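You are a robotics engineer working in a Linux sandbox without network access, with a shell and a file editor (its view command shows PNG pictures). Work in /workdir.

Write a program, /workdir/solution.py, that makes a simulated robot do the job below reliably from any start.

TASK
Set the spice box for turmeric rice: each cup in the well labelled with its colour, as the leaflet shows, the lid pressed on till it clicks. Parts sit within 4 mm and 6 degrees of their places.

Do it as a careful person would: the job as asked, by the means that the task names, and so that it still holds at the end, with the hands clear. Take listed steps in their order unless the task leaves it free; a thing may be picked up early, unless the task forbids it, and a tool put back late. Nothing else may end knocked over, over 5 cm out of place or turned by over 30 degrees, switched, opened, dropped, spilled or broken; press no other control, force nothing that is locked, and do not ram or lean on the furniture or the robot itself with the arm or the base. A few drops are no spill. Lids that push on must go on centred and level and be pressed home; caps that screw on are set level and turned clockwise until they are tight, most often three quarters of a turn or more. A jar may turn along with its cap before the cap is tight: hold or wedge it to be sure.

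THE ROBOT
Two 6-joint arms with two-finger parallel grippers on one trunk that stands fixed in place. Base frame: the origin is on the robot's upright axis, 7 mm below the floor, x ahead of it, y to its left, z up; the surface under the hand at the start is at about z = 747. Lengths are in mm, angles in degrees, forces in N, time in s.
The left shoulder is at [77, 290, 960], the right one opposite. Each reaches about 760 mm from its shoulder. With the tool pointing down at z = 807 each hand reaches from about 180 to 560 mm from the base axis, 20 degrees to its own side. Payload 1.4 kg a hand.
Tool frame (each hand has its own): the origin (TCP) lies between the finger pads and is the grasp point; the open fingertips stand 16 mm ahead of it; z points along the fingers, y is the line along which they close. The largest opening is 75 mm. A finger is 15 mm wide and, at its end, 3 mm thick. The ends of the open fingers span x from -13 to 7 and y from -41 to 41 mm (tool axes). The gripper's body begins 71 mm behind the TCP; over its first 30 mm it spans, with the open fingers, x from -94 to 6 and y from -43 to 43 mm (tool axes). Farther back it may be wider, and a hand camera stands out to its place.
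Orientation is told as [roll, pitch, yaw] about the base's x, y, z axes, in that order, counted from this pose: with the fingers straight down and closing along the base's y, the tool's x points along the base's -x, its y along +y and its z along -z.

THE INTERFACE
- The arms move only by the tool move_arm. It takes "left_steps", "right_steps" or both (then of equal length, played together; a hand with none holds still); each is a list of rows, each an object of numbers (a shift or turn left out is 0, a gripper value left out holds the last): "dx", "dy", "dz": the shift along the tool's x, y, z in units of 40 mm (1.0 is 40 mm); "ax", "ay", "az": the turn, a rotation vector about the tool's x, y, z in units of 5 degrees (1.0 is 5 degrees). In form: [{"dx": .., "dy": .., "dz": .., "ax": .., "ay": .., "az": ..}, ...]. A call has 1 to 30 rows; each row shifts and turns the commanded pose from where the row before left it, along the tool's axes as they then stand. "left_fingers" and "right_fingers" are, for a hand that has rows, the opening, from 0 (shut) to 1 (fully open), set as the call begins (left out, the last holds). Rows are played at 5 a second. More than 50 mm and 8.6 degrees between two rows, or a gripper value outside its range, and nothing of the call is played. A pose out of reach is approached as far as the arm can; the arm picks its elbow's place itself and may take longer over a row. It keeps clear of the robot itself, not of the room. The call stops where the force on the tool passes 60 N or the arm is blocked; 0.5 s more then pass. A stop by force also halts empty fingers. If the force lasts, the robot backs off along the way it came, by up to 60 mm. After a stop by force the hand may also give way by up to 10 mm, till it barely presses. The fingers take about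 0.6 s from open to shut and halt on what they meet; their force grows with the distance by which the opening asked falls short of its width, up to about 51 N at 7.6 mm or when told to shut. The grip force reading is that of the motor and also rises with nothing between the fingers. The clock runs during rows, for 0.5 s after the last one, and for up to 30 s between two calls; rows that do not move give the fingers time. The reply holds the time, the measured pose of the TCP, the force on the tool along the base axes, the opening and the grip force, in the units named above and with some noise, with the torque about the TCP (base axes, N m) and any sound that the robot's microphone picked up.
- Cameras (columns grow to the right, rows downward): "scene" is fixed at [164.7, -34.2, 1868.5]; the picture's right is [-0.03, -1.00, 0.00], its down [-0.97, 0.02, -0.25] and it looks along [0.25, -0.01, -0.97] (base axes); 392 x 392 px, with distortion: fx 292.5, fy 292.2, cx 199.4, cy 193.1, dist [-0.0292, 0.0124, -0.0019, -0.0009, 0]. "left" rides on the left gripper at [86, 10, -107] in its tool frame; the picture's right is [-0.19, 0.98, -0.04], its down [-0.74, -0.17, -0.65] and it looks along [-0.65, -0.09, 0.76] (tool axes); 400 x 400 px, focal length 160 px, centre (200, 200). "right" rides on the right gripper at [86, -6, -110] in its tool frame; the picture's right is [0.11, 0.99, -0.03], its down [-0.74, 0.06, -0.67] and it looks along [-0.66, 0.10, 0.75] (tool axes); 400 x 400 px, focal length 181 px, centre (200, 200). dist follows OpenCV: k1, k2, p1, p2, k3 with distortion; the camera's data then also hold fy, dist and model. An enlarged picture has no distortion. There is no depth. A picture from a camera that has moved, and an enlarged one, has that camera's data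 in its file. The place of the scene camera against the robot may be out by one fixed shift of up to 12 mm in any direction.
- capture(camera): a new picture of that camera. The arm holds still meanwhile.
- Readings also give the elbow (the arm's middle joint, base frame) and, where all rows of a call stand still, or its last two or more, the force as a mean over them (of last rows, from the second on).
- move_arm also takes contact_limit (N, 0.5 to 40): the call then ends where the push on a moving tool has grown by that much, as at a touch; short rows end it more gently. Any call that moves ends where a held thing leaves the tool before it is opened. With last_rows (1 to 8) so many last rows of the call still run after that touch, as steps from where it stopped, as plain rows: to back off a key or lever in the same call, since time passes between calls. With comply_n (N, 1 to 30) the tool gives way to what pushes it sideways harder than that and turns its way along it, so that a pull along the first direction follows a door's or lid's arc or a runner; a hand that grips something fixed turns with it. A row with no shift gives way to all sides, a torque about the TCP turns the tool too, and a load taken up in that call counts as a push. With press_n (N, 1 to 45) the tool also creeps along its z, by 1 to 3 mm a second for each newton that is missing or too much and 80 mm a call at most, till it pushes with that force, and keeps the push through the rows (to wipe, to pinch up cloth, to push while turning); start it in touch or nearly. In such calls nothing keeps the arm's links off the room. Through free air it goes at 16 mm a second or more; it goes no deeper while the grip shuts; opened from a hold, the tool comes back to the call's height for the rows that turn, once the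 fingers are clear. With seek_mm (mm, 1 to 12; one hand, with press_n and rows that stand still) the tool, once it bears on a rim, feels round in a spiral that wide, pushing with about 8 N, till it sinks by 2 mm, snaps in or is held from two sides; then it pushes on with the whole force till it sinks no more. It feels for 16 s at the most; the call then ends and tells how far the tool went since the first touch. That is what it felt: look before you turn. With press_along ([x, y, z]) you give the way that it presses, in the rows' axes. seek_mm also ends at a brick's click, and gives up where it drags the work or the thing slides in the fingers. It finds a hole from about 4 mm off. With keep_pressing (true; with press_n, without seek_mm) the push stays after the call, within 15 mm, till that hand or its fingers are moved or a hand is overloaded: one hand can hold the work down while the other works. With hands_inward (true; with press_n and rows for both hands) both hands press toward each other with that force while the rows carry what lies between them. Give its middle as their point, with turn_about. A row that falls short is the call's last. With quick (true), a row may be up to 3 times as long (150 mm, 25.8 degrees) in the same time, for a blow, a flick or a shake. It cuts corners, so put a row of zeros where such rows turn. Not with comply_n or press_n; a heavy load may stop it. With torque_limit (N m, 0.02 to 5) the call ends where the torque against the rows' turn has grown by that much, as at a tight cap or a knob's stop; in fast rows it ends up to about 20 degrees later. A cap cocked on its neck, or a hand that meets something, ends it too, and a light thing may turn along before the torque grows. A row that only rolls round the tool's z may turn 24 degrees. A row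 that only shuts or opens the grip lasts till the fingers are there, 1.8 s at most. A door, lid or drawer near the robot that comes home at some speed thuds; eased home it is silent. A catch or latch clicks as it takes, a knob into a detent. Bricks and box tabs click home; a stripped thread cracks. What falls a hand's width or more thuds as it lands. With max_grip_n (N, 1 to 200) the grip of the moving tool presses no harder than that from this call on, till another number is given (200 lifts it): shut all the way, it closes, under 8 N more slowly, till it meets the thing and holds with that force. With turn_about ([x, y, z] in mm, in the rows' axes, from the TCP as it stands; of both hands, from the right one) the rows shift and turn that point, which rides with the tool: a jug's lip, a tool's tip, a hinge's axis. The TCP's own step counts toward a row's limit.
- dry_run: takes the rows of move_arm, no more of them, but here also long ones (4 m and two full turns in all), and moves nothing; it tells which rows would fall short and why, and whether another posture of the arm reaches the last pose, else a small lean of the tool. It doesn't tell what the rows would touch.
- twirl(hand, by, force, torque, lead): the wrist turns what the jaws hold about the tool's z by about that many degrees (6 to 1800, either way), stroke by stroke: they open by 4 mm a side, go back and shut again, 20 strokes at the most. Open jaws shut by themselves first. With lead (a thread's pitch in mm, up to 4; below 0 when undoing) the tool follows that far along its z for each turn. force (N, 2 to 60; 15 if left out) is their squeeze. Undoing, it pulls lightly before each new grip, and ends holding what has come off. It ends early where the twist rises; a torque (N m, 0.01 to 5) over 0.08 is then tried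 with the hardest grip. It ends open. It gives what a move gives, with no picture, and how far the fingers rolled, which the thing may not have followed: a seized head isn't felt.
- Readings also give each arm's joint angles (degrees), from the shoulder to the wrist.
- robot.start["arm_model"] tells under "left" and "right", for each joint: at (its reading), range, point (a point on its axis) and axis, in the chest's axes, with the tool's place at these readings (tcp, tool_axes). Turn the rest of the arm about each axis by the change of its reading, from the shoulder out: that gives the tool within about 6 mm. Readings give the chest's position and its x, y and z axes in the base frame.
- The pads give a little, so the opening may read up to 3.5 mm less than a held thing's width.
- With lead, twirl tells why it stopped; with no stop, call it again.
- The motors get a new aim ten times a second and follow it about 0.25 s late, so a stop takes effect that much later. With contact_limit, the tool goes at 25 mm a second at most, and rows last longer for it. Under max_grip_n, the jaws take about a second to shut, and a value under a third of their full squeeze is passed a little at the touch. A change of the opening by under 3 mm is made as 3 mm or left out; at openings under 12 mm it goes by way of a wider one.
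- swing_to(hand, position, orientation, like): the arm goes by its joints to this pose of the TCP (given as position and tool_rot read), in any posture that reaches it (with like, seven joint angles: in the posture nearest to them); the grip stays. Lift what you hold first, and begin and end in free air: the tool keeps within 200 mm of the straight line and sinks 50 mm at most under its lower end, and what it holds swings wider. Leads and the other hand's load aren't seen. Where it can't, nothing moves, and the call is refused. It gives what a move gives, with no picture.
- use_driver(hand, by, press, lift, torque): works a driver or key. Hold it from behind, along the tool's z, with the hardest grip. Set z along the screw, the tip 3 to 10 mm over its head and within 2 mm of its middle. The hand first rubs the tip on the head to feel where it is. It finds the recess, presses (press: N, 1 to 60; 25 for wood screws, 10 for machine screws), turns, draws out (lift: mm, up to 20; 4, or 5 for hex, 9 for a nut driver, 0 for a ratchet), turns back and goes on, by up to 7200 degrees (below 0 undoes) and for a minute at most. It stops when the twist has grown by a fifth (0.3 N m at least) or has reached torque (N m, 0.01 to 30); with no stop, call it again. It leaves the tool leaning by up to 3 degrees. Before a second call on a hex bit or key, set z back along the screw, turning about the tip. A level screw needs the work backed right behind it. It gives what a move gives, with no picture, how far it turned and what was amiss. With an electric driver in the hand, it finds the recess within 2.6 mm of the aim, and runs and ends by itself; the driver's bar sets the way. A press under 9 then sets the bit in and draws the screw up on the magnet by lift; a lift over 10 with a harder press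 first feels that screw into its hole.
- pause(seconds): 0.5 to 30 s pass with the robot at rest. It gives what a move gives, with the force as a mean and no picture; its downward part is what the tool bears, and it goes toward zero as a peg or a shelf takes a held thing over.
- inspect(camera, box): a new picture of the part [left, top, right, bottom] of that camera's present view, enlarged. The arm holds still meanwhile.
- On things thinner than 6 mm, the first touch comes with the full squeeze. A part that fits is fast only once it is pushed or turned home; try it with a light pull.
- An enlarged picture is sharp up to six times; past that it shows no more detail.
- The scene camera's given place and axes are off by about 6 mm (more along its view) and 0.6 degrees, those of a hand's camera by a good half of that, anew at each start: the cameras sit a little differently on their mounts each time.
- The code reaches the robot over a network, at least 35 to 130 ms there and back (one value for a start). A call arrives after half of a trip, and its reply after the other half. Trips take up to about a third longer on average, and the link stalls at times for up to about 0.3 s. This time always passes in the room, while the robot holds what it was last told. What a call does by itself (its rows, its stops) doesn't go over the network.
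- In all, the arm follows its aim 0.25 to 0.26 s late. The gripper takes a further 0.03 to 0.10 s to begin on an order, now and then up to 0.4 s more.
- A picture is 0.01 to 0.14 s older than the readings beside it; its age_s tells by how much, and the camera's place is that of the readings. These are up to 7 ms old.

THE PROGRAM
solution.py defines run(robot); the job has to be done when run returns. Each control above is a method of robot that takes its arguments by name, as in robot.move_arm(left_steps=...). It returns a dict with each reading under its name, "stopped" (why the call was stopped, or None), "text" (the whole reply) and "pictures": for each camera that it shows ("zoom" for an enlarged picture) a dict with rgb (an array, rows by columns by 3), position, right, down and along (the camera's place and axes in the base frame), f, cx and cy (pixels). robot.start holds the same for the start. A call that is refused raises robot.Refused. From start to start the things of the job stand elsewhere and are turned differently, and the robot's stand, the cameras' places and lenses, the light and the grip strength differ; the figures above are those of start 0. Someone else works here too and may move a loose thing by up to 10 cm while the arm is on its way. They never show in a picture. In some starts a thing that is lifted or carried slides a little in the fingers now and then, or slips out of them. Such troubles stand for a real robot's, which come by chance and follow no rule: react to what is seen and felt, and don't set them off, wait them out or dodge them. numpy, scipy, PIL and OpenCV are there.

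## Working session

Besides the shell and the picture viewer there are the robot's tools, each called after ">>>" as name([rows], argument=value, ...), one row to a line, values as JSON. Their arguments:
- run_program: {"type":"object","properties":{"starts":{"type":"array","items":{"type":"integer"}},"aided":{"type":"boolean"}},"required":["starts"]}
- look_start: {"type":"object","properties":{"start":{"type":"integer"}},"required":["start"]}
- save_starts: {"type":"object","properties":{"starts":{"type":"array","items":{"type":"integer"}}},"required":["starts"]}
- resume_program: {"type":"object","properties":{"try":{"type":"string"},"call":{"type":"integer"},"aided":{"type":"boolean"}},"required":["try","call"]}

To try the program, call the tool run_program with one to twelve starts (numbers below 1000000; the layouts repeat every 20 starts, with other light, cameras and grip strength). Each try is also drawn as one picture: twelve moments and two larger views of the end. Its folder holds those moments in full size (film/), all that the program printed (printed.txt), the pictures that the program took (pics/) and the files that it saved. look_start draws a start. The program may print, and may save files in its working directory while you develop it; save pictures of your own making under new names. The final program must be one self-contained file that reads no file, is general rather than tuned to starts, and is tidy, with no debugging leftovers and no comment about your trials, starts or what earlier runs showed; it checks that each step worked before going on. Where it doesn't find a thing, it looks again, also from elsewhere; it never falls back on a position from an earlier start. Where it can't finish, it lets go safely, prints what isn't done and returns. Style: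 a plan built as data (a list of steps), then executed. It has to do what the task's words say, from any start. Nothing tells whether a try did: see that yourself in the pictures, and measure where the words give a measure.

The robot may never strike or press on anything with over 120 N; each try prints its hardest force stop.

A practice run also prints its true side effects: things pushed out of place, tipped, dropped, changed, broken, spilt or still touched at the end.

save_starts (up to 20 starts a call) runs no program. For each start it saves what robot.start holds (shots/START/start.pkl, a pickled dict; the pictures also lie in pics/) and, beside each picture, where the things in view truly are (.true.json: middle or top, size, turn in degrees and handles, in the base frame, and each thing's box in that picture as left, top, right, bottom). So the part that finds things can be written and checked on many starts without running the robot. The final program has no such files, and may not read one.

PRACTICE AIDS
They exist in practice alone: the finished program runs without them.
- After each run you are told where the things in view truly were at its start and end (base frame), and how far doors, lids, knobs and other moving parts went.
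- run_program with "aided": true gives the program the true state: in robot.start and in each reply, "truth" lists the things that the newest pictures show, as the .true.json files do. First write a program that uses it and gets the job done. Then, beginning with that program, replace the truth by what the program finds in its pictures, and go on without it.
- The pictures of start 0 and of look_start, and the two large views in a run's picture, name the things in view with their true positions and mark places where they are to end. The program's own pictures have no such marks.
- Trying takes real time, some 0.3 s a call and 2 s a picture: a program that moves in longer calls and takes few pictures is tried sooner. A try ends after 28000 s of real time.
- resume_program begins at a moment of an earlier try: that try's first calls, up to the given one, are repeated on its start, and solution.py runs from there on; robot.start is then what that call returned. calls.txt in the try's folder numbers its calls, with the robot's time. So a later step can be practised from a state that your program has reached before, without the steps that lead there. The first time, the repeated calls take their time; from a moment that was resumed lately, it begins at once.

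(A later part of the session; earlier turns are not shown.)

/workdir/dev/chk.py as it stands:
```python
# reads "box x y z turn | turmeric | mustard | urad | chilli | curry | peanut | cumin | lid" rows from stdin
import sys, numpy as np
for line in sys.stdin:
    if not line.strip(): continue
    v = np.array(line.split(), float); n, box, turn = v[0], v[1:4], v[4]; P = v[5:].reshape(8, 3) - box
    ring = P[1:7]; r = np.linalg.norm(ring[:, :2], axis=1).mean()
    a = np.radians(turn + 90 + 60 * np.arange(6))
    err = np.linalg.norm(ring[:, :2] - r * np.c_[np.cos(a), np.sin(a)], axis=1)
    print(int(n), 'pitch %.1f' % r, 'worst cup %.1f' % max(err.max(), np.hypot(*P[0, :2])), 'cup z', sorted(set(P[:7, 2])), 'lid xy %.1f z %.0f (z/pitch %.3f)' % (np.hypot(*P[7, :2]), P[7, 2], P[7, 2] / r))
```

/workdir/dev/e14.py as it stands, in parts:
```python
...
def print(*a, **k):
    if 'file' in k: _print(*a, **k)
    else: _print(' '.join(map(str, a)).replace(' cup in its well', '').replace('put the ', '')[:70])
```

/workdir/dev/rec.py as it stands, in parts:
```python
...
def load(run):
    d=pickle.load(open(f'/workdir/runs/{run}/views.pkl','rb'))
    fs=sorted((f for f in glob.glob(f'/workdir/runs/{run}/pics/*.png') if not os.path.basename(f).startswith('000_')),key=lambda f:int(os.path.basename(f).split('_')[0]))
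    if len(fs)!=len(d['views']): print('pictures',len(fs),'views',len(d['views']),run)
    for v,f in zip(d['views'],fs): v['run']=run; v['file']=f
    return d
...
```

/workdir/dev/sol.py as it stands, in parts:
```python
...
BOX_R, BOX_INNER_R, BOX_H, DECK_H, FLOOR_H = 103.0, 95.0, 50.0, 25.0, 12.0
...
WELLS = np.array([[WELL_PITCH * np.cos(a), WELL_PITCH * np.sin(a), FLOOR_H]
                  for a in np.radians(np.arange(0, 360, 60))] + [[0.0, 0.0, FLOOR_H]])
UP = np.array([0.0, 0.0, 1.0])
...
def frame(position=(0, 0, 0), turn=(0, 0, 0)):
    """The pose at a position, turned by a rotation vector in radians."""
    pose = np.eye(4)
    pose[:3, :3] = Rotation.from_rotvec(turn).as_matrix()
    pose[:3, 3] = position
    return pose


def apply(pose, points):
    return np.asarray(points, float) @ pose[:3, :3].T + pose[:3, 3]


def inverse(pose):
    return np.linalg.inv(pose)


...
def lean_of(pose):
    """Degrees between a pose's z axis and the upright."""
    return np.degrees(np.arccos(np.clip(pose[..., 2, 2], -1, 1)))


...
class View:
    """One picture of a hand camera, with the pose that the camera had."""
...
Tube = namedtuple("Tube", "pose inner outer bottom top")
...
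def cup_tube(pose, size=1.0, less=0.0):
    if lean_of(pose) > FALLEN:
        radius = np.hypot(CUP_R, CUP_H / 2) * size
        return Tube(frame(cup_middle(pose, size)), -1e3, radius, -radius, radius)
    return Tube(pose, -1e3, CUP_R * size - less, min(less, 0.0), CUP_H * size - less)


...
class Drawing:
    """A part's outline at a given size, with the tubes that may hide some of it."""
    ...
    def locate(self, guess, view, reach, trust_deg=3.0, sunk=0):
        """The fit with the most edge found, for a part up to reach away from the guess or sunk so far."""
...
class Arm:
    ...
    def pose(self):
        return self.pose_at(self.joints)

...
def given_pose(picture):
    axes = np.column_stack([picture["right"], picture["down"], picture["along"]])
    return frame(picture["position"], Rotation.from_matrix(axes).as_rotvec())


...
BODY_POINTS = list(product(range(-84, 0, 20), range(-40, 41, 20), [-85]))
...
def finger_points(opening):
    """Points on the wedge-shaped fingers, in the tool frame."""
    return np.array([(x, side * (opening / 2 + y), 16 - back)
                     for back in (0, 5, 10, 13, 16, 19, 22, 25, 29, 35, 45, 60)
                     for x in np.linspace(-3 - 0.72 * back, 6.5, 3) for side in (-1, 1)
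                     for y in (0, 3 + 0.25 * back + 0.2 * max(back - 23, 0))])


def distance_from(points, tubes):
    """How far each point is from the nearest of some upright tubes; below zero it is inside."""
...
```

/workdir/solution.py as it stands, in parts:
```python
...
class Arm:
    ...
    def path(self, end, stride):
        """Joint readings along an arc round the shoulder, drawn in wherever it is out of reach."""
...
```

>>> run_program(starts=[222,223,224,225,226,227,228,229,230,231,238,258])

```text
start 222: the program ran to its end; ended at 764 s after 684 calls; force stops 0; side effects: none; picture: runs/032_start222/film.png
truly, at the start (base frame, mm): spice box middle [435.0, 93.0, 761.0], turned -62.0 degrees; turmeric cup middle [646.0, -194.0, 756.0], turned -19.0 degrees; mustard seed cup middle [476.0, -271.0, 756.0], turned 10.0 degrees; urad dal cup middle [537.0, -192.0, 756.0], turned 111.0 degrees; chilli powder cup middle [455.0, -209.0, 756.0], turned 156.0 degrees; curry leaf cup middle [573.0, -252.0, 756.0], turned -37.0 degrees; peanut cup middle [423.0, -130.0, 756.0], turned 93.0 degrees; cumin cup middle [575.0, -61.0, 756.0], turned -117.0 degrees; spice box lid middle [488.0, 387.0, 757.0], turned 97.0 degrees; napkin middle [537.0, -447.0, 757.0], its own corners [[536.0, -428.0, 734.0], [534.0, -547.0, 742.0], [572.0, -560.0, 734.0], [603.0, -324.0, 734.0]], 30% lying open
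truly, at the end (base frame, mm): spice box middle [435.0, 93.0, 761.0], turned -62.0 degrees; turmeric cup middle [436.0, 94.0, 765.0], turned 19.0 degrees; mustard seed cup middle [496.0, 126.0, 765.0], turned 170.0 degrees; urad dal cup middle [436.0, 162.0, 765.0], turned 150.0 degrees; chilli powder cup middle [376.0, 129.0, 765.0], turned -146.0 degrees; curry leaf cup middle [374.0, 60.0, 765.0], turned -9.0 degrees; peanut cup middle [432.0, 23.0, 765.0], turned 135.0 degrees; cumin cup middle [495.0, 57.0, 765.0], turned -77.0 degrees; spice box lid middle [435.0, 93.0, 806.0], turned 54.0 degrees; napkin middle [537.0, -447.0, 757.0], its own corners [[536.0, -428.0, 734.0], [534.0, -547.0, 742.0], [572.0, -560.0, 734.0], [603.0, -324.0, 734.0]], 30% lying open; spice cup tray middle [539.0, -163.0, 739.0], turned -70.0 degrees
The spice box is set and its lid has clicked.

start 223: the program ran to its end; ended at 746 s after 639 calls; force stops 0; side effects: none; picture: runs/032_start223/film.png
truly, at the start (base frame, mm): spice box middle [470.0, 71.0, 762.0], turned -51.0 degrees; turmeric cup middle [580.0, -331.0, 758.0], turned -173.0 degrees; mustard seed cup middle [505.0, -219.0, 758.0], turned -24.0 degrees; urad dal cup middle [439.0, -225.0, 758.0], turned -94.0 degrees; chilli powder cup middle [440.0, -306.0, 758.0], turned 11.0 degrees; curry leaf cup middle [469.0, -145.0, 758.0], turned 53.0 degrees; peanut cup middle [599.0, -174.0, 758.0], turned 144.0 degrees; cumin cup middle [507.0, -293.0, 758.0], turned 84.0 degrees; spice box lid middle [569.0, 380.0, 758.0], turned -102.0 degrees; napkin middle [490.0, -523.0, 759.0], its own corners [[492.0, -504.0, 736.0], [472.0, -622.0, 744.0], [507.0, -641.0, 736.0], [574.0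, -412.0, 736.0]], 30% lying open
truly, at the end (base frame, mm): spice box middle [470.0, 71.0, 762.0], turned -51.0 degrees; turmeric cup middle [469.0, 71.0, 766.0], turned -128.0 degrees; mustard seed cup middle [523.0, 113.0, 766.0], turned 66.0 degrees; urad dal cup middle [460.0, 137.0, 766.0], turned -79.0 degrees; chilli powder cup middle [408.0, 95.0, 766.0], turned 0.0 degrees; curry leaf cup middle [418.0, 29.0, 766.0], turned 70.0 degrees; peanut cup middle [480.0, 6.0, 766.0], turned -133.0 degrees; cumin cup middle [533.0, 47.0, 766.0], turned 158.0 degrees; spice box lid middle [470.0, 71.0, 805.0], turned -142.0 degrees; napkin middle [490.0, -523.0, 759.0], its own corners [[492.0, -504.0, 736.0], [472.0, -622.0, 744.0], [507.0, -641.0, 736.0], [574.0, -412.0, 736.0]], 30% lying open; spice cup tray middle [528.0, -230.0, 742.0], turned -101.0 degrees
The spice box is set and its lid has clicked.

start 224: the program ran to its end; ended at 1103 s after 965 calls; force stops 0; side effects: none; picture: runs/032_start224/film.png
truly, at the start (base frame, mm): spice box middle [416.0, 198.0, 768.0], turned 143.0 degrees; turmeric cup middle [552.0, -116.0, 764.0], turned -22.0 degrees; mustard seed cup middle [474.0, -2.0, 764.0], turned 53.0 degrees; urad dal cup middle [640.0, -185.0, 764.0], turned -136.0 degrees; chilli powder cup middle [614.0, 17.0, 764.0], turned 8.0 degrees; curry leaf cup middle [488.0, -168.0, 764.0], turned -125.0 degrees; peanut cup middle [491.0, -93.0, 764.0], turned -89.0 degrees; cumin cup middle [553.0, -183.0, 764.0], turned -5.0 degrees; spice box lid middle [382.0, 533.0, 765.0], turned -54.0 degrees; napkin middle [631.0, -369.0, 766.0], its own corners [[628.0, -351.0, 744.0], [644.0, -469.0, 752.0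], [683.0, -476.0, 744.0], [678.0, -238.0, 744.0]], 30% lying open
truly, at the end (base frame, mm): spice box middle [416.0, 198.0, 768.0], turned 143.0 degrees; turmeric cup middle [417.0, 198.0, 772.0], turned 29.0 degrees; mustard seed cup middle [379.0, 147.0, 772.0], turned 67.0 degrees; urad dal cup middle [440.0, 141.0, 772.0], turned -110.0 degrees; chilli powder cup middle [479.0, 190.0, 772.0], turned 21.0 degrees; curry leaf cup middle [454.0, 249.0, 772.0], turned 8.0 degrees; peanut cup middle [391.0, 256.0, 772.0], turned -114.0 degrees; cumin cup middle [355.0, 205.0, 772.0], turned 53.0 degrees; spice box lid middle [416.0, 198.0, 808.0], turned -108.0 degrees; napkin middle [631.0, -369.0, 766.0], its own corners [[628.0, -351.0, 744.0], [644.0, -469.0, 752.0], [683.0, -476.0, 744.0], [678.0, -238.0, 744.0]], 30% lying open
put the turmeric cup in its well: the right arm was stopped: stopped in row 2 (right hand): the held thing left the tool; the commanded pose is now the measured one
put the urad dal cup in its well: the cup is not where it was
put the chilli powder cup in its well: the cup did not go down into its well
put the chilli powder cup in its well: the cup did not go down into its well
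put the chilli powder cup in its well: the cup did not go down into its well
The spice box is set and its lid has clicked.

start 225: the program ran to its end; ended at 698 s after 611 calls; force stops 0; side effects: none; picture: runs/032_start225/film.png
truly, at the start (base frame, mm): spice box middle [466.0, 33.0, 758.0], turned -38.0 degrees; turmeric cup middle [513.0, -267.0, 754.0], turned 57.0 degrees; mustard seed cup middle [511.0, -349.0, 754.0], turned 67.0 degrees; urad dal cup middle [421.0, -277.0, 754.0], turned -39.0 degrees; chilli powder cup middle [412.0, -196.0, 754.0], turned -21.0 degrees; curry leaf cup middle [570.0, -381.0, 754.0], turned 126.0 degrees; peanut cup middle [565.0, -189.0, 754.0], turned 33.0 degrees; cumin cup middle [396.0, -341.0, 754.0], turned 115.0 degrees; spice box lid middle [561.0, 341.0, 755.0], turned 62.0 degrees; napkin middle [424.0, -537.0, 756.0], its own corners [[428.0, -518.0, 734.0], [395.0, -633.0, 742.0], [428.0, -655.0, 734.0], [520.0, -436.0, 734.0]], 30% lying open; spice cup tray middle [498.0, -273.0, 739.0], turned -94.0 degrees
truly, at the end (base frame, mm): spice box middle [466.0, 33.0, 758.0], turned -38.0 degrees; turmeric cup middle [467.0, 34.0, 762.0], turned 90.0 degrees; mustard seed cup middle [505.0, 83.0, 762.0], turned 106.0 degrees; urad dal cup middle [442.0, 92.0, 762.0], turned -20.0 degrees; chilli powder cup middle [403.0, 41.0, 762.0], turned -23.0 degrees; curry leaf cup middle [427.0, -16.0, 762.0], turned -173.0 degrees; peanut cup middle [489.0, -25.0, 762.0], turned 118.0 degrees; cumin cup middle [529.0, 24.0, 762.0], turned 141.0 degrees; spice box lid middle [466.0, 33.0, 799.0], turned 22.0 degrees; napkin middle [424.0, -537.0, 756.0], its own corners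 [[428.0, -518.0, 734.0], [395.0, -633.0, 742.0], [428.0, -655.0, 734.0], [520.0, -436.0, 734.0]], 30% lying open; spice cup tray middle [498.0, -273.0, 739.0], turned -94.0 degrees
put the urad dal cup in its well: the left arm was stopped: stopped in row 6 (left hand): the held thing left the tool; the commanded pose is now the measured one
The spice box is set and its lid has clicked.

start 226: the program ran to its end; ended at 897 s after 766 calls; force stops 0; side effects: none; picture: runs/032_start226/film.png
truly, at the start (base frame, mm): spice box middle [537.0, 84.0, 775.0], turned 176.0 degrees; turmeric cup middle [513.0, -320.0, 771.0], turned 119.0 degrees; mustard seed cup middle [606.0, -305.0, 771.0], turned 21.0 degrees; urad dal cup middle [454.0, -262.0, 771.0], turned 31.0 degrees; chilli powder cup middle [600.0, -178.0, 771.0], turned 126.0 degrees; curry leaf cup middle [435.0, -331.0, 771.0], turned 50.0 degrees; peanut cup middle [540.0, -239.0, 771.0], turned -124.0 degrees; cumin cup middle [457.0, -174.0, 771.0], turned 16.0 degrees; spice box lid middle [478.0, 439.0, 771.0], turned -106.0 degrees; napkin middle [551.0, -511.0, 772.0], its own corners [[551.0, -492.0, 750.0], [547.0, -611.0, 757.0], [585.0, -625.0, 750.0], [620.0, -390.0, 750.0]], 30% lying open; spice cup tray middle [528.0, -239.0, 755.0], turned -90.0 degrees
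truly, at the end (base frame, mm): spice box middle [537.0, 84.0, 775.0], turned 176.0 degrees; turmeric cup middle [536.0, 85.0, 779.0], turned -159.0 degrees; mustard seed cup middle [533.0, 19.0, 779.0], turned 60.0 degrees; urad dal cup middle [592.0, 48.0, 779.0], turned 68.0 degrees; chilli powder cup middle [597.0, 114.0, 779.0], turned -147.0 degrees; curry leaf cup middle [541.0, 150.0, 779.0], turned 81.0 degrees; peanut cup middle [482.0, 120.0, 779.0], turned -51.0 degrees; cumin cup middle [479.0, 56.0, 779.0], turned 29.0 degrees; spice box lid middle [537.0, 84.0, 817.0], turned -148.0 degrees; napkin middle [551.0, -511.0, 772.0], its own corners [[551.0, -492.0, 750.0], [547.0, -611.0, 757.0], [585.0, -625.0, 750.0], [620.0, -390.0, 750.0]], 30% lying open; spice cup tray middle [528.0, -239.0, 755.0], turned -90.0 degrees
put the urad dal cup in its well: the right arm was stopped: stopped in row 1 (right hand): the held thing left the tool; the commanded pose is now the measured one
The spice box is set and its lid has clicked.

start 227: the program ran to its end; ended at 762 s after 688 calls; force stops 0; side effects: none; picture: runs/032_start227/film.png
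truly, at the start (base frame, mm): spice box middle [498.0, 128.0, 764.0], turned -9.0 degrees; turmeric cup middle [405.0, -242.0, 761.0], turned 101.0 degrees; mustard seed cup middle [568.0, -289.0, 761.0], turned -87.0 degrees; urad dal cup middle [432.0, -112.0, 761.0], turned 78.0 degrees; chilli powder cup middle [572.0, -135.0, 761.0], turned -57.0 degrees; curry leaf cup middle [412.0, -174.0, 761.0], turned 120.0 degrees; peanut cup middle [469.0, -258.0, 761.0], turned -133.0 degrees; cumin cup middle [520.0, -177.0, 761.0], turned 169.0 degrees; spice box lid middle [674.0, 389.0, 761.0], turned -90.0 degrees; napkin middle [497.0, -500.0, 763.0], its own corners [[499.0, -481.0, 740.0], [479.0, -598.0, 748.0], [515.0, -617.0, 740.0], [582.0, -389.0, 740.0]], 30% lying open; spice cup tray middle [507.0, -183.0, 746.0], turned -100.0 degrees
truly, at the end (base frame, mm): spice box middle [498.0, 128.0, 764.0], turned -9.0 degrees; turmeric cup middle [498.0, 128.0, 768.0], turned 168.0 degrees; mustard seed cup middle [507.0, 188.0, 768.0], turned 81.0 degrees; urad dal cup middle [451.0, 166.0, 768.0], turned 97.0 degrees; chilli powder cup middle [441.0, 105.0, 768.0], turned -53.0 degrees; curry leaf cup middle [488.0, 67.0, 768.0], turned 82.0 degrees; peanut cup middle [546.0, 89.0, 768.0], turned -79.0 degrees; cumin cup middle [555.0, 150.0, 768.0], turned -86.0 degrees; spice box lid middle [498.0, 128.0, 803.0], turned -120.0 degrees; napkin middle [497.0, -500.0, 763.0], its own corners [[499.0, -481.0, 740.0], [479.0, -598.0, 748.0], [515.0, -617.0, 740.0], [582.0, -389.0, 740.0]], 30% lying open; spice cup tray middle [507.0, -183.0, 746.0], turned -100.0 degrees
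The spice box is set and its lid has clicked.

start 228: the program ran to its end; ended at 867 s after 751 calls; force stops 0; side effects: none; picture: runs/032_start228/film.png
truly, at the start (base frame, mm): spice box middle [625.0, 33.0, 766.0], turned -119.0 degrees; turmeric cup middle [468.0, -231.0, 763.0], turned -133.0 degrees; mustard seed cup middle [419.0, -292.0, 763.0], turned 154.0 degrees; urad dal cup middle [661.0, -235.0, 763.0], turned -2.0 degrees; chilli powder cup middle [571.0, -347.0, 763.0], turned 2.0 degrees; curry leaf cup middle [502.0, -335.0, 763.0], turned 152.0 degrees; peanut cup middle [516.0, -166.0, 763.0], turned -30.0 degrees; cumin cup middle [551.0, -243.0, 763.0], turned -45.0 degrees; spice box lid middle [598.0, 344.0, 763.0], turned 39.0 degrees; napkin middle [457.0, -531.0, 763.0], its own corners [[462.0, -513.0, 741.0], [422.0, -625.0, 749.0], [453.0, -650.0, 741.0], [559.0, -437.0, 741.0]], 30% lying open; spice cup tray middle [550.0, -260.0, 747.0], turned -117.0 degrees
truly, at the end (base frame, mm): spice box middle [566.0, 42.0, 766.0], turned -122.0 degrees; turmeric cup middle [565.0, 43.0, 770.0], turned -77.0 degrees; mustard seed cup middle [622.0, 7.0, 770.0], turned -116.0 degrees; urad dal cup middle [625.0, 72.0, 770.0], turned 84.0 degrees; chilli powder cup middle [570.0, 107.0, 770.0], turned 30.0 degrees; curry leaf cup middle [512.0, 77.0, 770.0], turned -131.0 degrees; peanut cup middle [508.0, 12.0, 770.0], turned -21.0 degrees; cumin cup middle [564.0, -23.0, 770.0], turned -27.0 degrees; spice box lid middle [566.0, 42.0, 808.0], turned 7.0 degrees; napkin middle [457.0, -531.0, 763.0], its own corners [[462.0, -513.0, 741.0], [422.0, -625.0, 749.0], [453.0, -650.0, 741.0], [559.0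, -437.0, 741.0]], 30% lying open; spice cup tray middle [550.0, -260.0, 747.0], turned -117.0 degrees
The spice box is set and its lid has clicked.

start 229: the program ran to its end; ended at 779 s after 693 calls; force stops 0; side effects: none; picture: runs/032_start229/film.png
truly, at the start (base frame, mm): spice box middle [514.0, 54.0, 773.0], turned -109.0 degrees; turmeric cup middle [542.0, -288.0, 769.0], turned 85.0 degrees; mustard seed cup middle [473.0, -307.0, 769.0], turned 117.0 degrees; urad dal cup middle [463.0, -205.0, 769.0], turned -20.0 degrees; chilli powder cup middle [475.0, -390.0, 769.0], turned -177.0 degrees; curry leaf cup middle [640.0, -192.0, 769.0], turned -24.0 degrees; peanut cup middle [577.0, -360.0, 769.0], turned -15.0 degrees; cumin cup middle [651.0, -357.0, 769.0], turned -76.0 degrees; spice box lid middle [595.0, 390.0, 770.0], turned -26.0 degrees; napkin middle [514.0, -554.0, 771.0], its own corners [[518.0, -536.0, 748.0], [492.0, -652.0, 756.0], [527.0, -672.0, 748.0], [604.0, -447.0, 748.0]], 30% lying open; spice cup tray middle [561.0, -291.0, 753.0], turned -90.0 degrees
truly, at the end (base frame, mm): spice box middle [514.0, 54.0, 773.0], turned -109.0 degrees; turmeric cup middle [513.0, 54.0, 777.0], turned 121.0 degrees; mustard seed cup middle [574.0, 33.0, 777.0], turned -176.0 degrees; urad dal cup middle [562.0, 97.0, 777.0], turned 103.0 degrees; chilli powder cup middle [502.0, 118.0, 777.0], turned -126.0 degrees; curry leaf cup middle [452.0, 76.0, 777.0], turned 48.0 degrees; peanut cup middle [466.0, 12.0, 777.0], turned 28.0 degrees; cumin cup middle [527.0, -10.0, 777.0], turned -17.0 degrees; spice box lid middle [514.0, 54.0, 815.0], turned -66.0 degrees; napkin middle [514.0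, -554.0, 771.0], its own corners [[518.0, -536.0, 748.0], [492.0, -652.0, 756.0], [527.0, -672.0, 748.0], [604.0, -447.0, 748.0]], 30% lying open; spice cup tray middle [561.0, -291.0, 753.0], turned -90.0 degrees
The spice box is set and its lid has clicked.

start 230: the program ran to its end; ended at 732 s after 689 calls; force stops 0; side effects: none; picture: runs/032_start230/film.png
truly, at the start (base frame, mm): spice box middle [542.0, -22.0, 755.0], turned -91.0 degrees; turmeric cup middle [415.0, -224.0, 751.0], turned 125.0 degrees; mustard seed cup middle [544.0, -326.0, 751.0], turned 34.0 degrees; urad dal cup middle [438.0, -163.0, 751.0], turned 153.0 degrees; chilli powder cup middle [389.0, -310.0, 751.0], turned 160.0 degrees; curry leaf cup middle [453.0, -340.0, 751.0], turned 152.0 degrees; peanut cup middle [494.0, -267.0, 751.0], turned -180.0 degrees; cumin cup middle [569.0, -175.0, 751.0], turned -154.0 degrees; spice box lid middle [576.0, 233.0, 752.0], turned -31.0 degrees; napkin middle [391.0, -568.0, 753.0], its own corners [[396.0, -550.0, 731.0], [360.0, -664.0, 738.0], [393.0, -687.0, 731.0], [489.0, -469.0, 731.0]], 30% lying open; spice cup tray middle [483.0, -259.0, 736.0], turned -100.0 degrees
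truly, at the end (base frame, mm): spice box middle [542.0, -22.0, 755.0], turned -91.0 degrees; turmeric cup middle [542.0, -22.0, 759.0], turned 133.0 degrees; mustard seed cup middle [604.0, -22.0, 759.0], turned 60.0 degrees; urad dal cup middle [574.0, 32.0, 759.0], turned 177.0 degrees; chilli powder cup middle [511.0, 34.0, 759.0], turned -146.0 degrees; curry leaf cup middle [479.0, -21.0, 759.0], turned 162.0 degrees; peanut cup middle [508.0, -76.0, 759.0], turned -143.0 degrees; cumin cup middle [573.0, -77.0, 759.0], turned 161.0 degrees; spice box lid middle [542.0, -22.0, 796.0], turned -57.0 degrees; napkin middle [391.0, -568.0, 753.0], its own corners [[396.0, -550.0, 731.0], [360.0, -664.0, 738.0], [393.0, -687.0, 731.0], [489.0, -469.0, 731.0]], 30% lying open; spice cup tray middle [483.0, -259.0, 736.0], turned -100.0 degrees
put the mustard seed cup in its well: the right arm was stopped: stopped in row 5 (right hand): the held thing left the tool; the commanded pose is now the measured one
put the cumin cup in its well: the right arm was stopped: stopped in row 2 (right hand): the held thing left the tool; the commanded pose is now the measured one
The spice box is set and its lid has clicked.

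start 231: the program ran to its end; ended at 857 s after 715 calls; force stops 0; side effects: none; picture: runs/032_start231/film.png
truly, at the start (base frame, mm): spice box middle [445.0, 179.0, 775.0], turned 151.0 degrees; turmeric cup middle [566.0, -96.0, 771.0], turned 157.0 degrees; mustard seed cup middle [486.0, -13.0, 771.0], turned 69.0 degrees; urad dal cup middle [620.0, -32.0, 771.0], turned 70.0 degrees; chilli powder cup middle [581.0, -199.0, 771.0], turned 1.0 degrees; curry leaf cup middle [662.0, -158.0, 771.0], turned 3.0 degrees; peanut cup middle [483.0, -210.0, 771.0], turned 117.0 degrees; cumin cup middle [495.0, -134.0, 771.0], turned 140.0 degrees; spice box lid middle [414.0, 534.0, 771.0], turned 96.0 degrees; napkin middle [606.0, -373.0, 773.0], its own corners [[603.0, -354.0, 750.0], [619.0, -473.0, 758.0], [659.0, -479.0, 750.0], [653.0, -242.0, 750.0]], 30% lying open
truly, at the end (base frame, mm): spice box middle [445.0, 179.0, 775.0], turned 151.0 degrees; turmeric cup middle [445.0, 180.0, 779.0], turned -139.0 degrees; mustard seed cup middle [413.0, 124.0, 779.0], turned 90.0 degrees; urad dal cup middle [476.0, 126.0, 779.0], turned 89.0 degrees; chilli powder cup middle [509.0, 181.0, 779.0], turned 77.0 degrees; curry leaf cup middle [475.0, 235.0, 779.0], turned 145.0 degrees; peanut cup middle [412.0, 234.0, 779.0], turned 168.0 degrees; cumin cup middle [381.0, 179.0, 779.0], turned -148.0 degrees; spice box lid middle [445.0, 179.0, 815.0], turned 45.0 degrees; napkin middle [606.0, -373.0, 773.0], its own corners [[603.0, -354.0, 750.0], [619.0, -473.0, 758.0], [659.0, -479.0, 750.0], [653.0, -242.0, 750.0]], 30% lying open
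The spice box is set and its lid has clicked.

start 238: the program ran to its end; ended at 773 s after 684 calls; force stops 0; side effects: none; picture: runs/032_start238/film.png
truly, at the start (base frame, mm): spice box middle [562.0, 14.0, 761.0], turned -95.0 degrees; turmeric cup middle [431.0, -145.0, 757.0], turned -91.0 degrees; mustard seed cup middle [500.0, -231.0, 757.0], turned 6.0 degrees; urad dal cup middle [464.0, -301.0, 757.0], turned -45.0 degrees; chilli powder cup middle [572.0, -209.0, 757.0], turned 21.0 degrees; curry leaf cup middle [548.0, -346.0, 757.0], turned -158.0 degrees; peanut cup middle [413.0, -225.0, 757.0], turned -55.0 degrees; cumin cup middle [396.0, -303.0, 757.0], turned -126.0 degrees; spice box lid middle [634.0, 289.0, 757.0], turned 168.0 degrees; napkin middle [410.0, -499.0, 758.0], its own corners [[415.0, -481.0, 736.0], [374.0, -592.0, 744.0], [405.0, -617.0, 736.0], [513.0, -405.0, 736.0]], 30% lying open; spice cup tray middle [492.0, -238.0, 742.0], turned -109.0 degrees
truly, at the end (base frame, mm): spice box middle [562.0, 14.0, 761.0], turned -95.0 degrees; turmeric cup middle [562.0, 14.0, 765.0], turned -71.0 degrees; mustard seed cup middle [627.0, 7.0, 765.0], turned 67.0 degrees; urad dal cup middle [600.0, 67.0, 765.0], turned 65.0 degrees; chilli powder cup middle [535.0, 73.0, 765.0], turned 68.0 degrees; curry leaf cup middle [498.0, 19.0, 765.0], turned -155.0 degrees; peanut cup middle [525.0, -39.0, 765.0], turned -27.0 degrees; cumin cup middle [590.0, -46.0, 765.0], turned -178.0 degrees; spice box lid middle [562.0, 14.0, 803.0], turned 139.0 degrees; napkin middle [410.0, -499.0, 758.0], its own corners [[415.0, -481.0, 736.0], [374.0, -592.0, 744.0], [405.0, -617.0, 736.0], [513.0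, -405.0, 736.0]], 30% lying open; spice cup tray middle [492.0, -238.0, 742.0], turned -109.0 degrees
The spice box is set and its lid has clicked.

start 258: the program ran to its end; ended at 824 s after 729 calls; force stops 0; side effects: none; picture: runs/032_start258/film.png
truly, at the start (base frame, mm): spice box middle [562.0, 14.0, 761.0], turned -95.0 degrees; turmeric cup middle [431.0, -145.0, 757.0], turned -91.0 degrees; mustard seed cup middle [500.0, -231.0, 757.0], turned 6.0 degrees; urad dal cup middle [464.0, -301.0, 757.0], turned -45.0 degrees; chilli powder cup middle [572.0, -209.0, 757.0], turned 21.0 degrees; curry leaf cup middle [548.0, -346.0, 757.0], turned -158.0 degrees; peanut cup middle [413.0, -225.0, 757.0], turned -55.0 degrees; cumin cup middle [396.0, -303.0, 757.0], turned -126.0 degrees; spice box lid middle [634.0, 289.0, 757.0], turned 168.0 degrees; napkin middle [410.0, -499.0, 758.0], its own corners [[415.0, -481.0, 736.0], [374.0, -592.0, 744.0], [405.0, -617.0, 736.0], [513.0, -405.0, 736.0]], 30% lying open; spice cup tray middle [492.0, -238.0, 742.0], turned -109.0 degrees
truly, at the end (base frame, mm): spice box middle [562.0, 14.0, 761.0], turned -95.0 degrees; turmeric cup middle [563.0, 13.0, 765.0], turned -71.0 degrees; mustard seed cup middle [628.0, 9.0, 765.0], turned 67.0 degrees; urad dal cup middle [600.0, 67.0, 765.0], turned 75.0 degrees; chilli powder cup middle [536.0, 73.0, 765.0], turned 55.0 degrees; curry leaf cup middle [497.0, 19.0, 765.0], turned -151.0 degrees; peanut cup middle [526.0, -40.0, 765.0], turned -7.0 degrees; cumin cup middle [590.0, -46.0, 765.0], turned -176.0 degrees; spice box lid middle [562.0, 14.0, 803.0], turned 134.0 degrees; napkin middle [410.0, -499.0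, 758.0], its own corners [[415.0, -481.0, 736.0], [374.0, -592.0, 744.0], [405.0, -617.0, 736.0], [513.0, -405.0, 736.0]], 30% lying open; spice cup tray middle [492.0, -238.0, 742.0], turned -109.0 degrees
put the chilli powder cup in its well: the cup is not where it was
press the lid on till it clicks: the box is not where it was
The spice box is set and its lid has clicked.
```

```bash
cd /workdir && md5sum solution.py && cp solution.py dev/sol_032.py && python3 dev/chk.py <<'E' | sed 's/np.float64//g'
212 445 211 756 -164 446 211 760 463 150 760 506 196 760 488 257 760 426 272 760 383 226 760 400 166 760 445 211 797
213 580 77 758 -13 580 78 762 594 138 762 536 119 762 522 59 762 565 18 762 626 34 762 640 95 762 580 77 798
214 518 99 760 -10 517 100 763 528 160 763 470 139 763 460 77 763 508 38 763 565 61 763 576 120 763 518 99 800
215 549 51 762 -122 548 51 766 602 17 766 604 81 766 551 112 766 497 84 766 494 22 766 546 -10 766 549 51 802
216 537 84 758 -93 536 85 762 603 80 762 573 140 762 506 143 762 472 88 762 502 31 762 567 25 762 537 84 800
217 443 38 776 82 442 38 781 373 48 781 398 -18 781 468 -28 781 514 28 781 486 95 781 415 104 781 443 38 822
219 541 -41 770 -72 542 -40 775 608 -19 775 554 28 775 490 6 775 475 -62 775 526 -109 775 594 -88 775 541 -41 816
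220 470 100 774 162 469 101 778 448 34 778 516 48 778 539 115 778 491 165 778 422 152 778 403 86 778 470 100 819
221 456 39 773 97 456 39 777 389 31 777 430 -24 777 499 -15 777 524 48 777 482 102 777 415 94 777 456 39 818
222 435 93 761 -62 436 94 765 496 126 765 436 162 765 376 129 765 374 60 765 432 23 765 495 57 765 435 93 806
223 470 71 762 -51 469 71 766 523 113 766 460 137 766 408 95 766 418 29 766 480 6 766 533 47 766 470 71 805
224 416 198 768 143 417 198 772 379 147 772 440 141 772 479 190 772 454 249 772 391 256 772 355 205 772 416 198 808
225 466 33 758 -38 467 34 762 505 83 762 442 92 762 403 41 762 427 -16 762 489 -25 762 529 24 762 466 33 799
226 537 84 775 176 536 85 779 533 19 779 592 48 779 597 114 779 541 150 779 482 120 779 479 56 779 537 84 817
227 498 128 764 -9 498 128 768 507 188 768 451 166 768 441 105 768 488 67 768 546 89 768 555 150 768 498 128 803
228 566 42 766 -122 565 43 770 622 7 770 625 72 770 570 107 770 512 77 770 508 12 770 564 -23 770 566 42 808
229 514 54 773 -109 513 54 777 574 33 777 562 97 777 502 118 777 452 76 777 466 12 777 527 -10 777 514 54 815
230 542 -22 755 -91 542 -22 759 604 -22 759 574 32 759 511 34 759 479 -21 759 508 -76 759 573 -77 759 542 -22 796
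231 445 179 775 151 445 180 779 413 124 779 476 126 779 509 181 779 475 235 779 412 234 779 381 179 779 445 179 815
238 562 14 761 -95 562 14 765 627 7 765 600 67 765 535 73 765 498 19 765 525 -39 765 590 -46 765 562 14 803
258 562 14 761 -95 563 13 765 628 9 765 600 67 765 536 73 765 497 19 765 526 -40 765 590 -46 765 562 14 803
E
cat > dev/pm.py <<'E'
import glob,os,sys
from PIL import Image,ImageDraw
import numpy as np
run,a,b,st,S=sys.argv[1],*map(int,sys.argv[2:6]);n=1500//S
fs=[f for f in sorted(glob.glob(f'/workdir/runs/{run}/pics/*.png'),key=lambda f:int(os.path.basename(f).split('_')[0])) if a<=int(os.path.basename(f).split('_')[0])<=b][::st]
W=Image.new('RGB',(n*S,-(-len(fs)//n)*S))
for i,f in enumerate(fs):
    x=np.array(Image.open(f).convert('RGB')).astype(float);x*=min(3,210/np.percentile(x,98))
    im=Image.fromarray(x.clip(0,255).astype('uint8')).resize((S,S));ImageDraw.Draw(im).text((3,3),os.path.basename(f),fill=(255,255,0));W.paste(im,(i%n*S,i//n*S))
W.save(sys.argv[6] if len(sys.argv)>6 else '/tmp/m.png');print(len(fs))
E
python3 dev/pm.py 032_start224 520 760 3 187
```

```text
3e69e20f571d8b97de2c67b0d1ffdde5  solution.py
212 pitch 63.5 worst cup 1.5 cup z [(4.0)] lid xy 0.0 z 41 (z/pitch 0.646)
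213 pitch 61.8 worst cup 1.6 cup z [(4.0)] lid xy 0.0 z 40 (z/pitch 0.648)
214 pitch 61.7 worst cup 1.7 cup z [(3.0)] lid xy 0.0 z 40 (z/pitch 0.648)
215 pitch 61.9 worst cup 1.3 cup z [(4.0)] lid xy 0.0 z 40 (z/pitch 0.646)
216 pitch 65.7 worst cup 2.2 cup z [(4.0)] lid xy 0.0 z 42 (z/pitch 0.639)
217 pitch 71.3 worst cup 1.7 cup z [(5.0)] lid xy 0.0 z 46 (z/pitch 0.645)
219 pitch 70.0 worst cup 1.6 cup z [(5.0)] lid xy 0.0 z 46 (z/pitch 0.657)
220 pitch 69.5 worst cup 1.5 cup z [(4.0)] lid xy 0.0 z 45 (z/pitch 0.647)
221 pitch 68.3 worst cup 2.0 cup z [(4.0)] lid xy 0.0 z 45 (z/pitch 0.659)
222 pitch 69.5 worst cup 1.5 cup z [(4.0)] lid xy 0.0 z 45 (z/pitch 0.648)
223 pitch 66.8 worst cup 1.1 cup z [(4.0)] lid xy 0.0 z 43 (z/pitch 0.644)
224 pitch 62.8 worst cup 1.4 cup z [(4.0)] lid xy 0.0 z 40 (z/pitch 0.637)
225 pitch 63.2 worst cup 1.4 cup z [(4.0)] lid xy 0.0 z 41 (z/pitch 0.649)
226 pitch 65.7 worst cup 1.5 cup z [(4.0)] lid xy 0.0 z 42 (z/pitch 0.639)
227 pitch 61.2 worst cup 1.1 cup z [(4.0)] lid xy 0.0 z 39 (z/pitch 0.637)
228 pitch 65.3 worst cup 1.7 cup z [(4.0)] lid xy 0.0 z 42 (z/pitch 0.643)
229 pitch 64.7 worst cup 1.3 cup z [(4.0)] lid xy 0.0 z 42 (z/pitch 0.649)
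230 pitch 63.1 worst cup 1.6 cup z [(4.0)] lid xy 0.0 z 41 (z/pitch 0.650)
231 pitch 63.5 worst cup 2.2 cup z [(4.0)] lid xy 0.0 z 40 (z/pitch 0.630)
238 pitch 65.1 worst cup 1.3 cup z [(4.0)] lid xy 0.0 z 42 (z/pitch 0.645)
258 pitch 65.4 worst cup 1.6 cup z [(4.0)] lid xy 0.0 z 42 (z/pitch 0.643)
45
```

View /tmp/m.png

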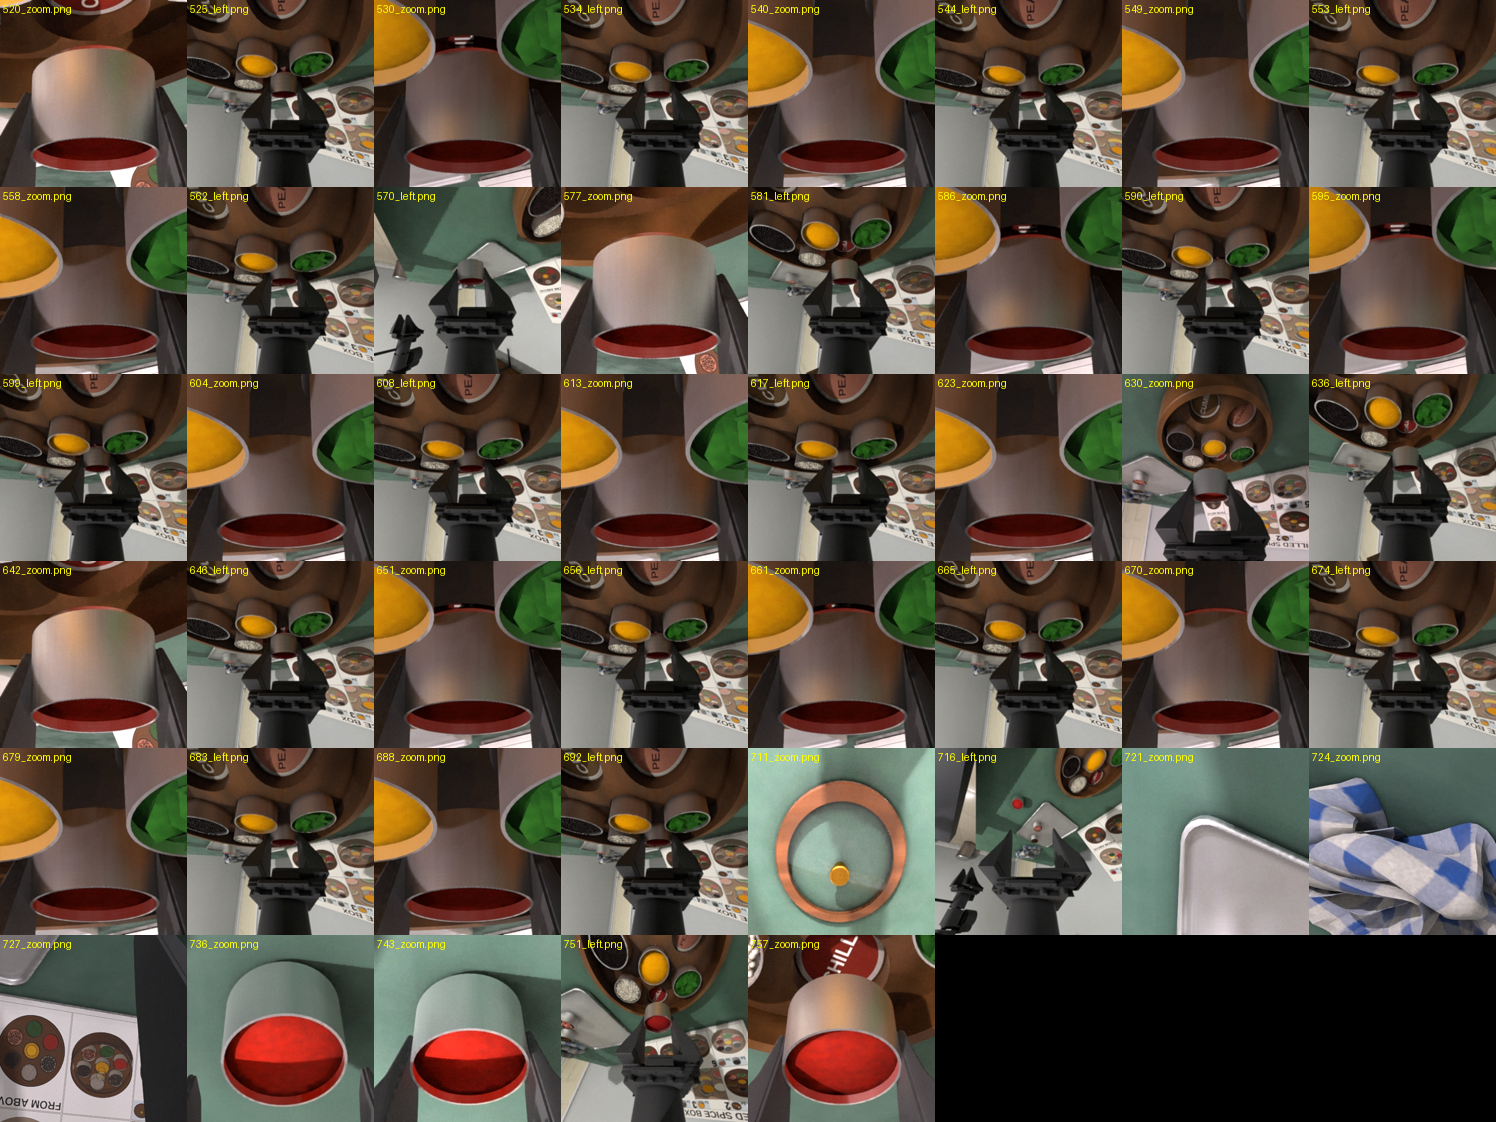

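```bash
cd /workdir/dev && cat > t29.py <<'E'
from rec import *
import json
def pic(n):
    f=glob.glob(f'../runs/032_start224/pics/{n}_*.png')[0];p=json.load(open(f[:-3]+'json'));p['rgb']=np.array(Image.open(f).convert('RGB'));return p
d=load('031_start104');v=[v for v in d['views'] if 'steer_in' in v['who'] and v['file'].endswith('left.png')][0]
M=inverse(v['tool'])@v['camera'];size=v['size']
def view(n):
    p=pic(n);c=given_pose(p);return View(p,c,c@inverse(M),47)
for n in (553,562,617,692):
    V=view(n);box=frame([416,198,743.5],np.radians(143+210)*UP)
    feet=[WELLS[k] for k in (1,4,5,6)]
    f=Drawing(partial(box_outline,feet=feet),size).locate(box,V,16,6.);f=Drawing(partial(box_outline,feet=feet),size).locate(f.pose,V,8,6.)
    Z=view(n-1);c=Drawing(cup_outline,size,[cup_tube(f.pose@frame(x*size),size) for x in feet]+[Tube(f.pose,-1e3,100,0,24)]).locate(f.pose@frame(WELLS[0]*size+5*UP),Z,7,6.)
    B=inverse(f.pose);T=B@V.tool;wall=[Tube(frame(),BOX_INNER_R*size,BOX_R*size,0,BOX_H*size)];cups=[cup_tube(frame(x*size),size) for x in feet]
    fp=finger_points(47);dw=distance_from(apply(T,fp),wall);dc=distance_from(apply(T,fp),cups)
    print(n,'box %.2f cup %.2f'%(f.support,c.support),'cup off',(B@c.pose)[:3,3]-WELLS[0]*size,'lean %.1f'%lean_of(B@c.pose),'tilt %.0f'%(180-lean_of(T)),'cam',apply(B,V.eye),'cam-wall %.1f'%distance_from(apply(B,V.eye),wall),'finger wall %.1f cups %.1f'%(dw.min(),dc.min()),fp[dc.argmin()],'body %.1f'%distance_from(apply(T,BODY_POINTS),wall+cups).min())
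E
python3 t29.py; ls ../runs/032_start258/pics/*.png | tail -42 | xargs -n1 basename | tr '\n' ' ' | sed 's/.png//g'; python3 pm.py 032_start258 680 760 1 187
```

```text
553 box 0.69 cup 0.92 cup off [ 0.11 -0.03  5.98] lean 0.6 tilt 36 cam [-60.41  71.15  91.85] cam-wall 42.8 finger wall 14.9 cups 7.1 [ 6.5 32.  -6. ] body 72.7
562 box 0.72 cup 0.91 cup off [-0.06 -0.6   5.72] lean 0.5 tilt 36 cam [-60.09  71.78  91.86] cam-wall 42.8 finger wall 14.9 cups 7.1 [ 6.5 32.  -6. ] body 72.7
617 box 0.70 cup 0.92 cup off [0.25 0.19 5.88] lean 0.2 tilt 37 cam [-60.23  72.61  90.42] cam-wall 41.4 finger wall 14.8 cups 7.1 [ 6.5 32.  -6. ] body 72.1
692 box 0.72 cup 0.92 cup off [ 0.06 -0.1   5.72] lean 0.3 tilt 36 cam [-60.23  71.64  91.61] cam-wall 42.5 finger wall 14.9 cups 7.1 [ 6.5 32.  -6. ] body 72.7
706_left 707_zoom 709_left 710_zoom 712_left 713_zoom 715_left 716_zoom 721_left 722_zoom 723_zoom 725_left 726_zoom 731_left 732_zoom 735_left 736_zoom 738_left 739_zoom 741_left 742_zoom 744_left 745_zoom 747_left 748_zoom 750_left 751_zoom 753_left 754_zoom 756_left 757_zoom 759_left 760_zoom 762_left 763_zoom 765_left 766_zoom 768_left 769_zoom 777_left 778_left 779_zoom 50
```

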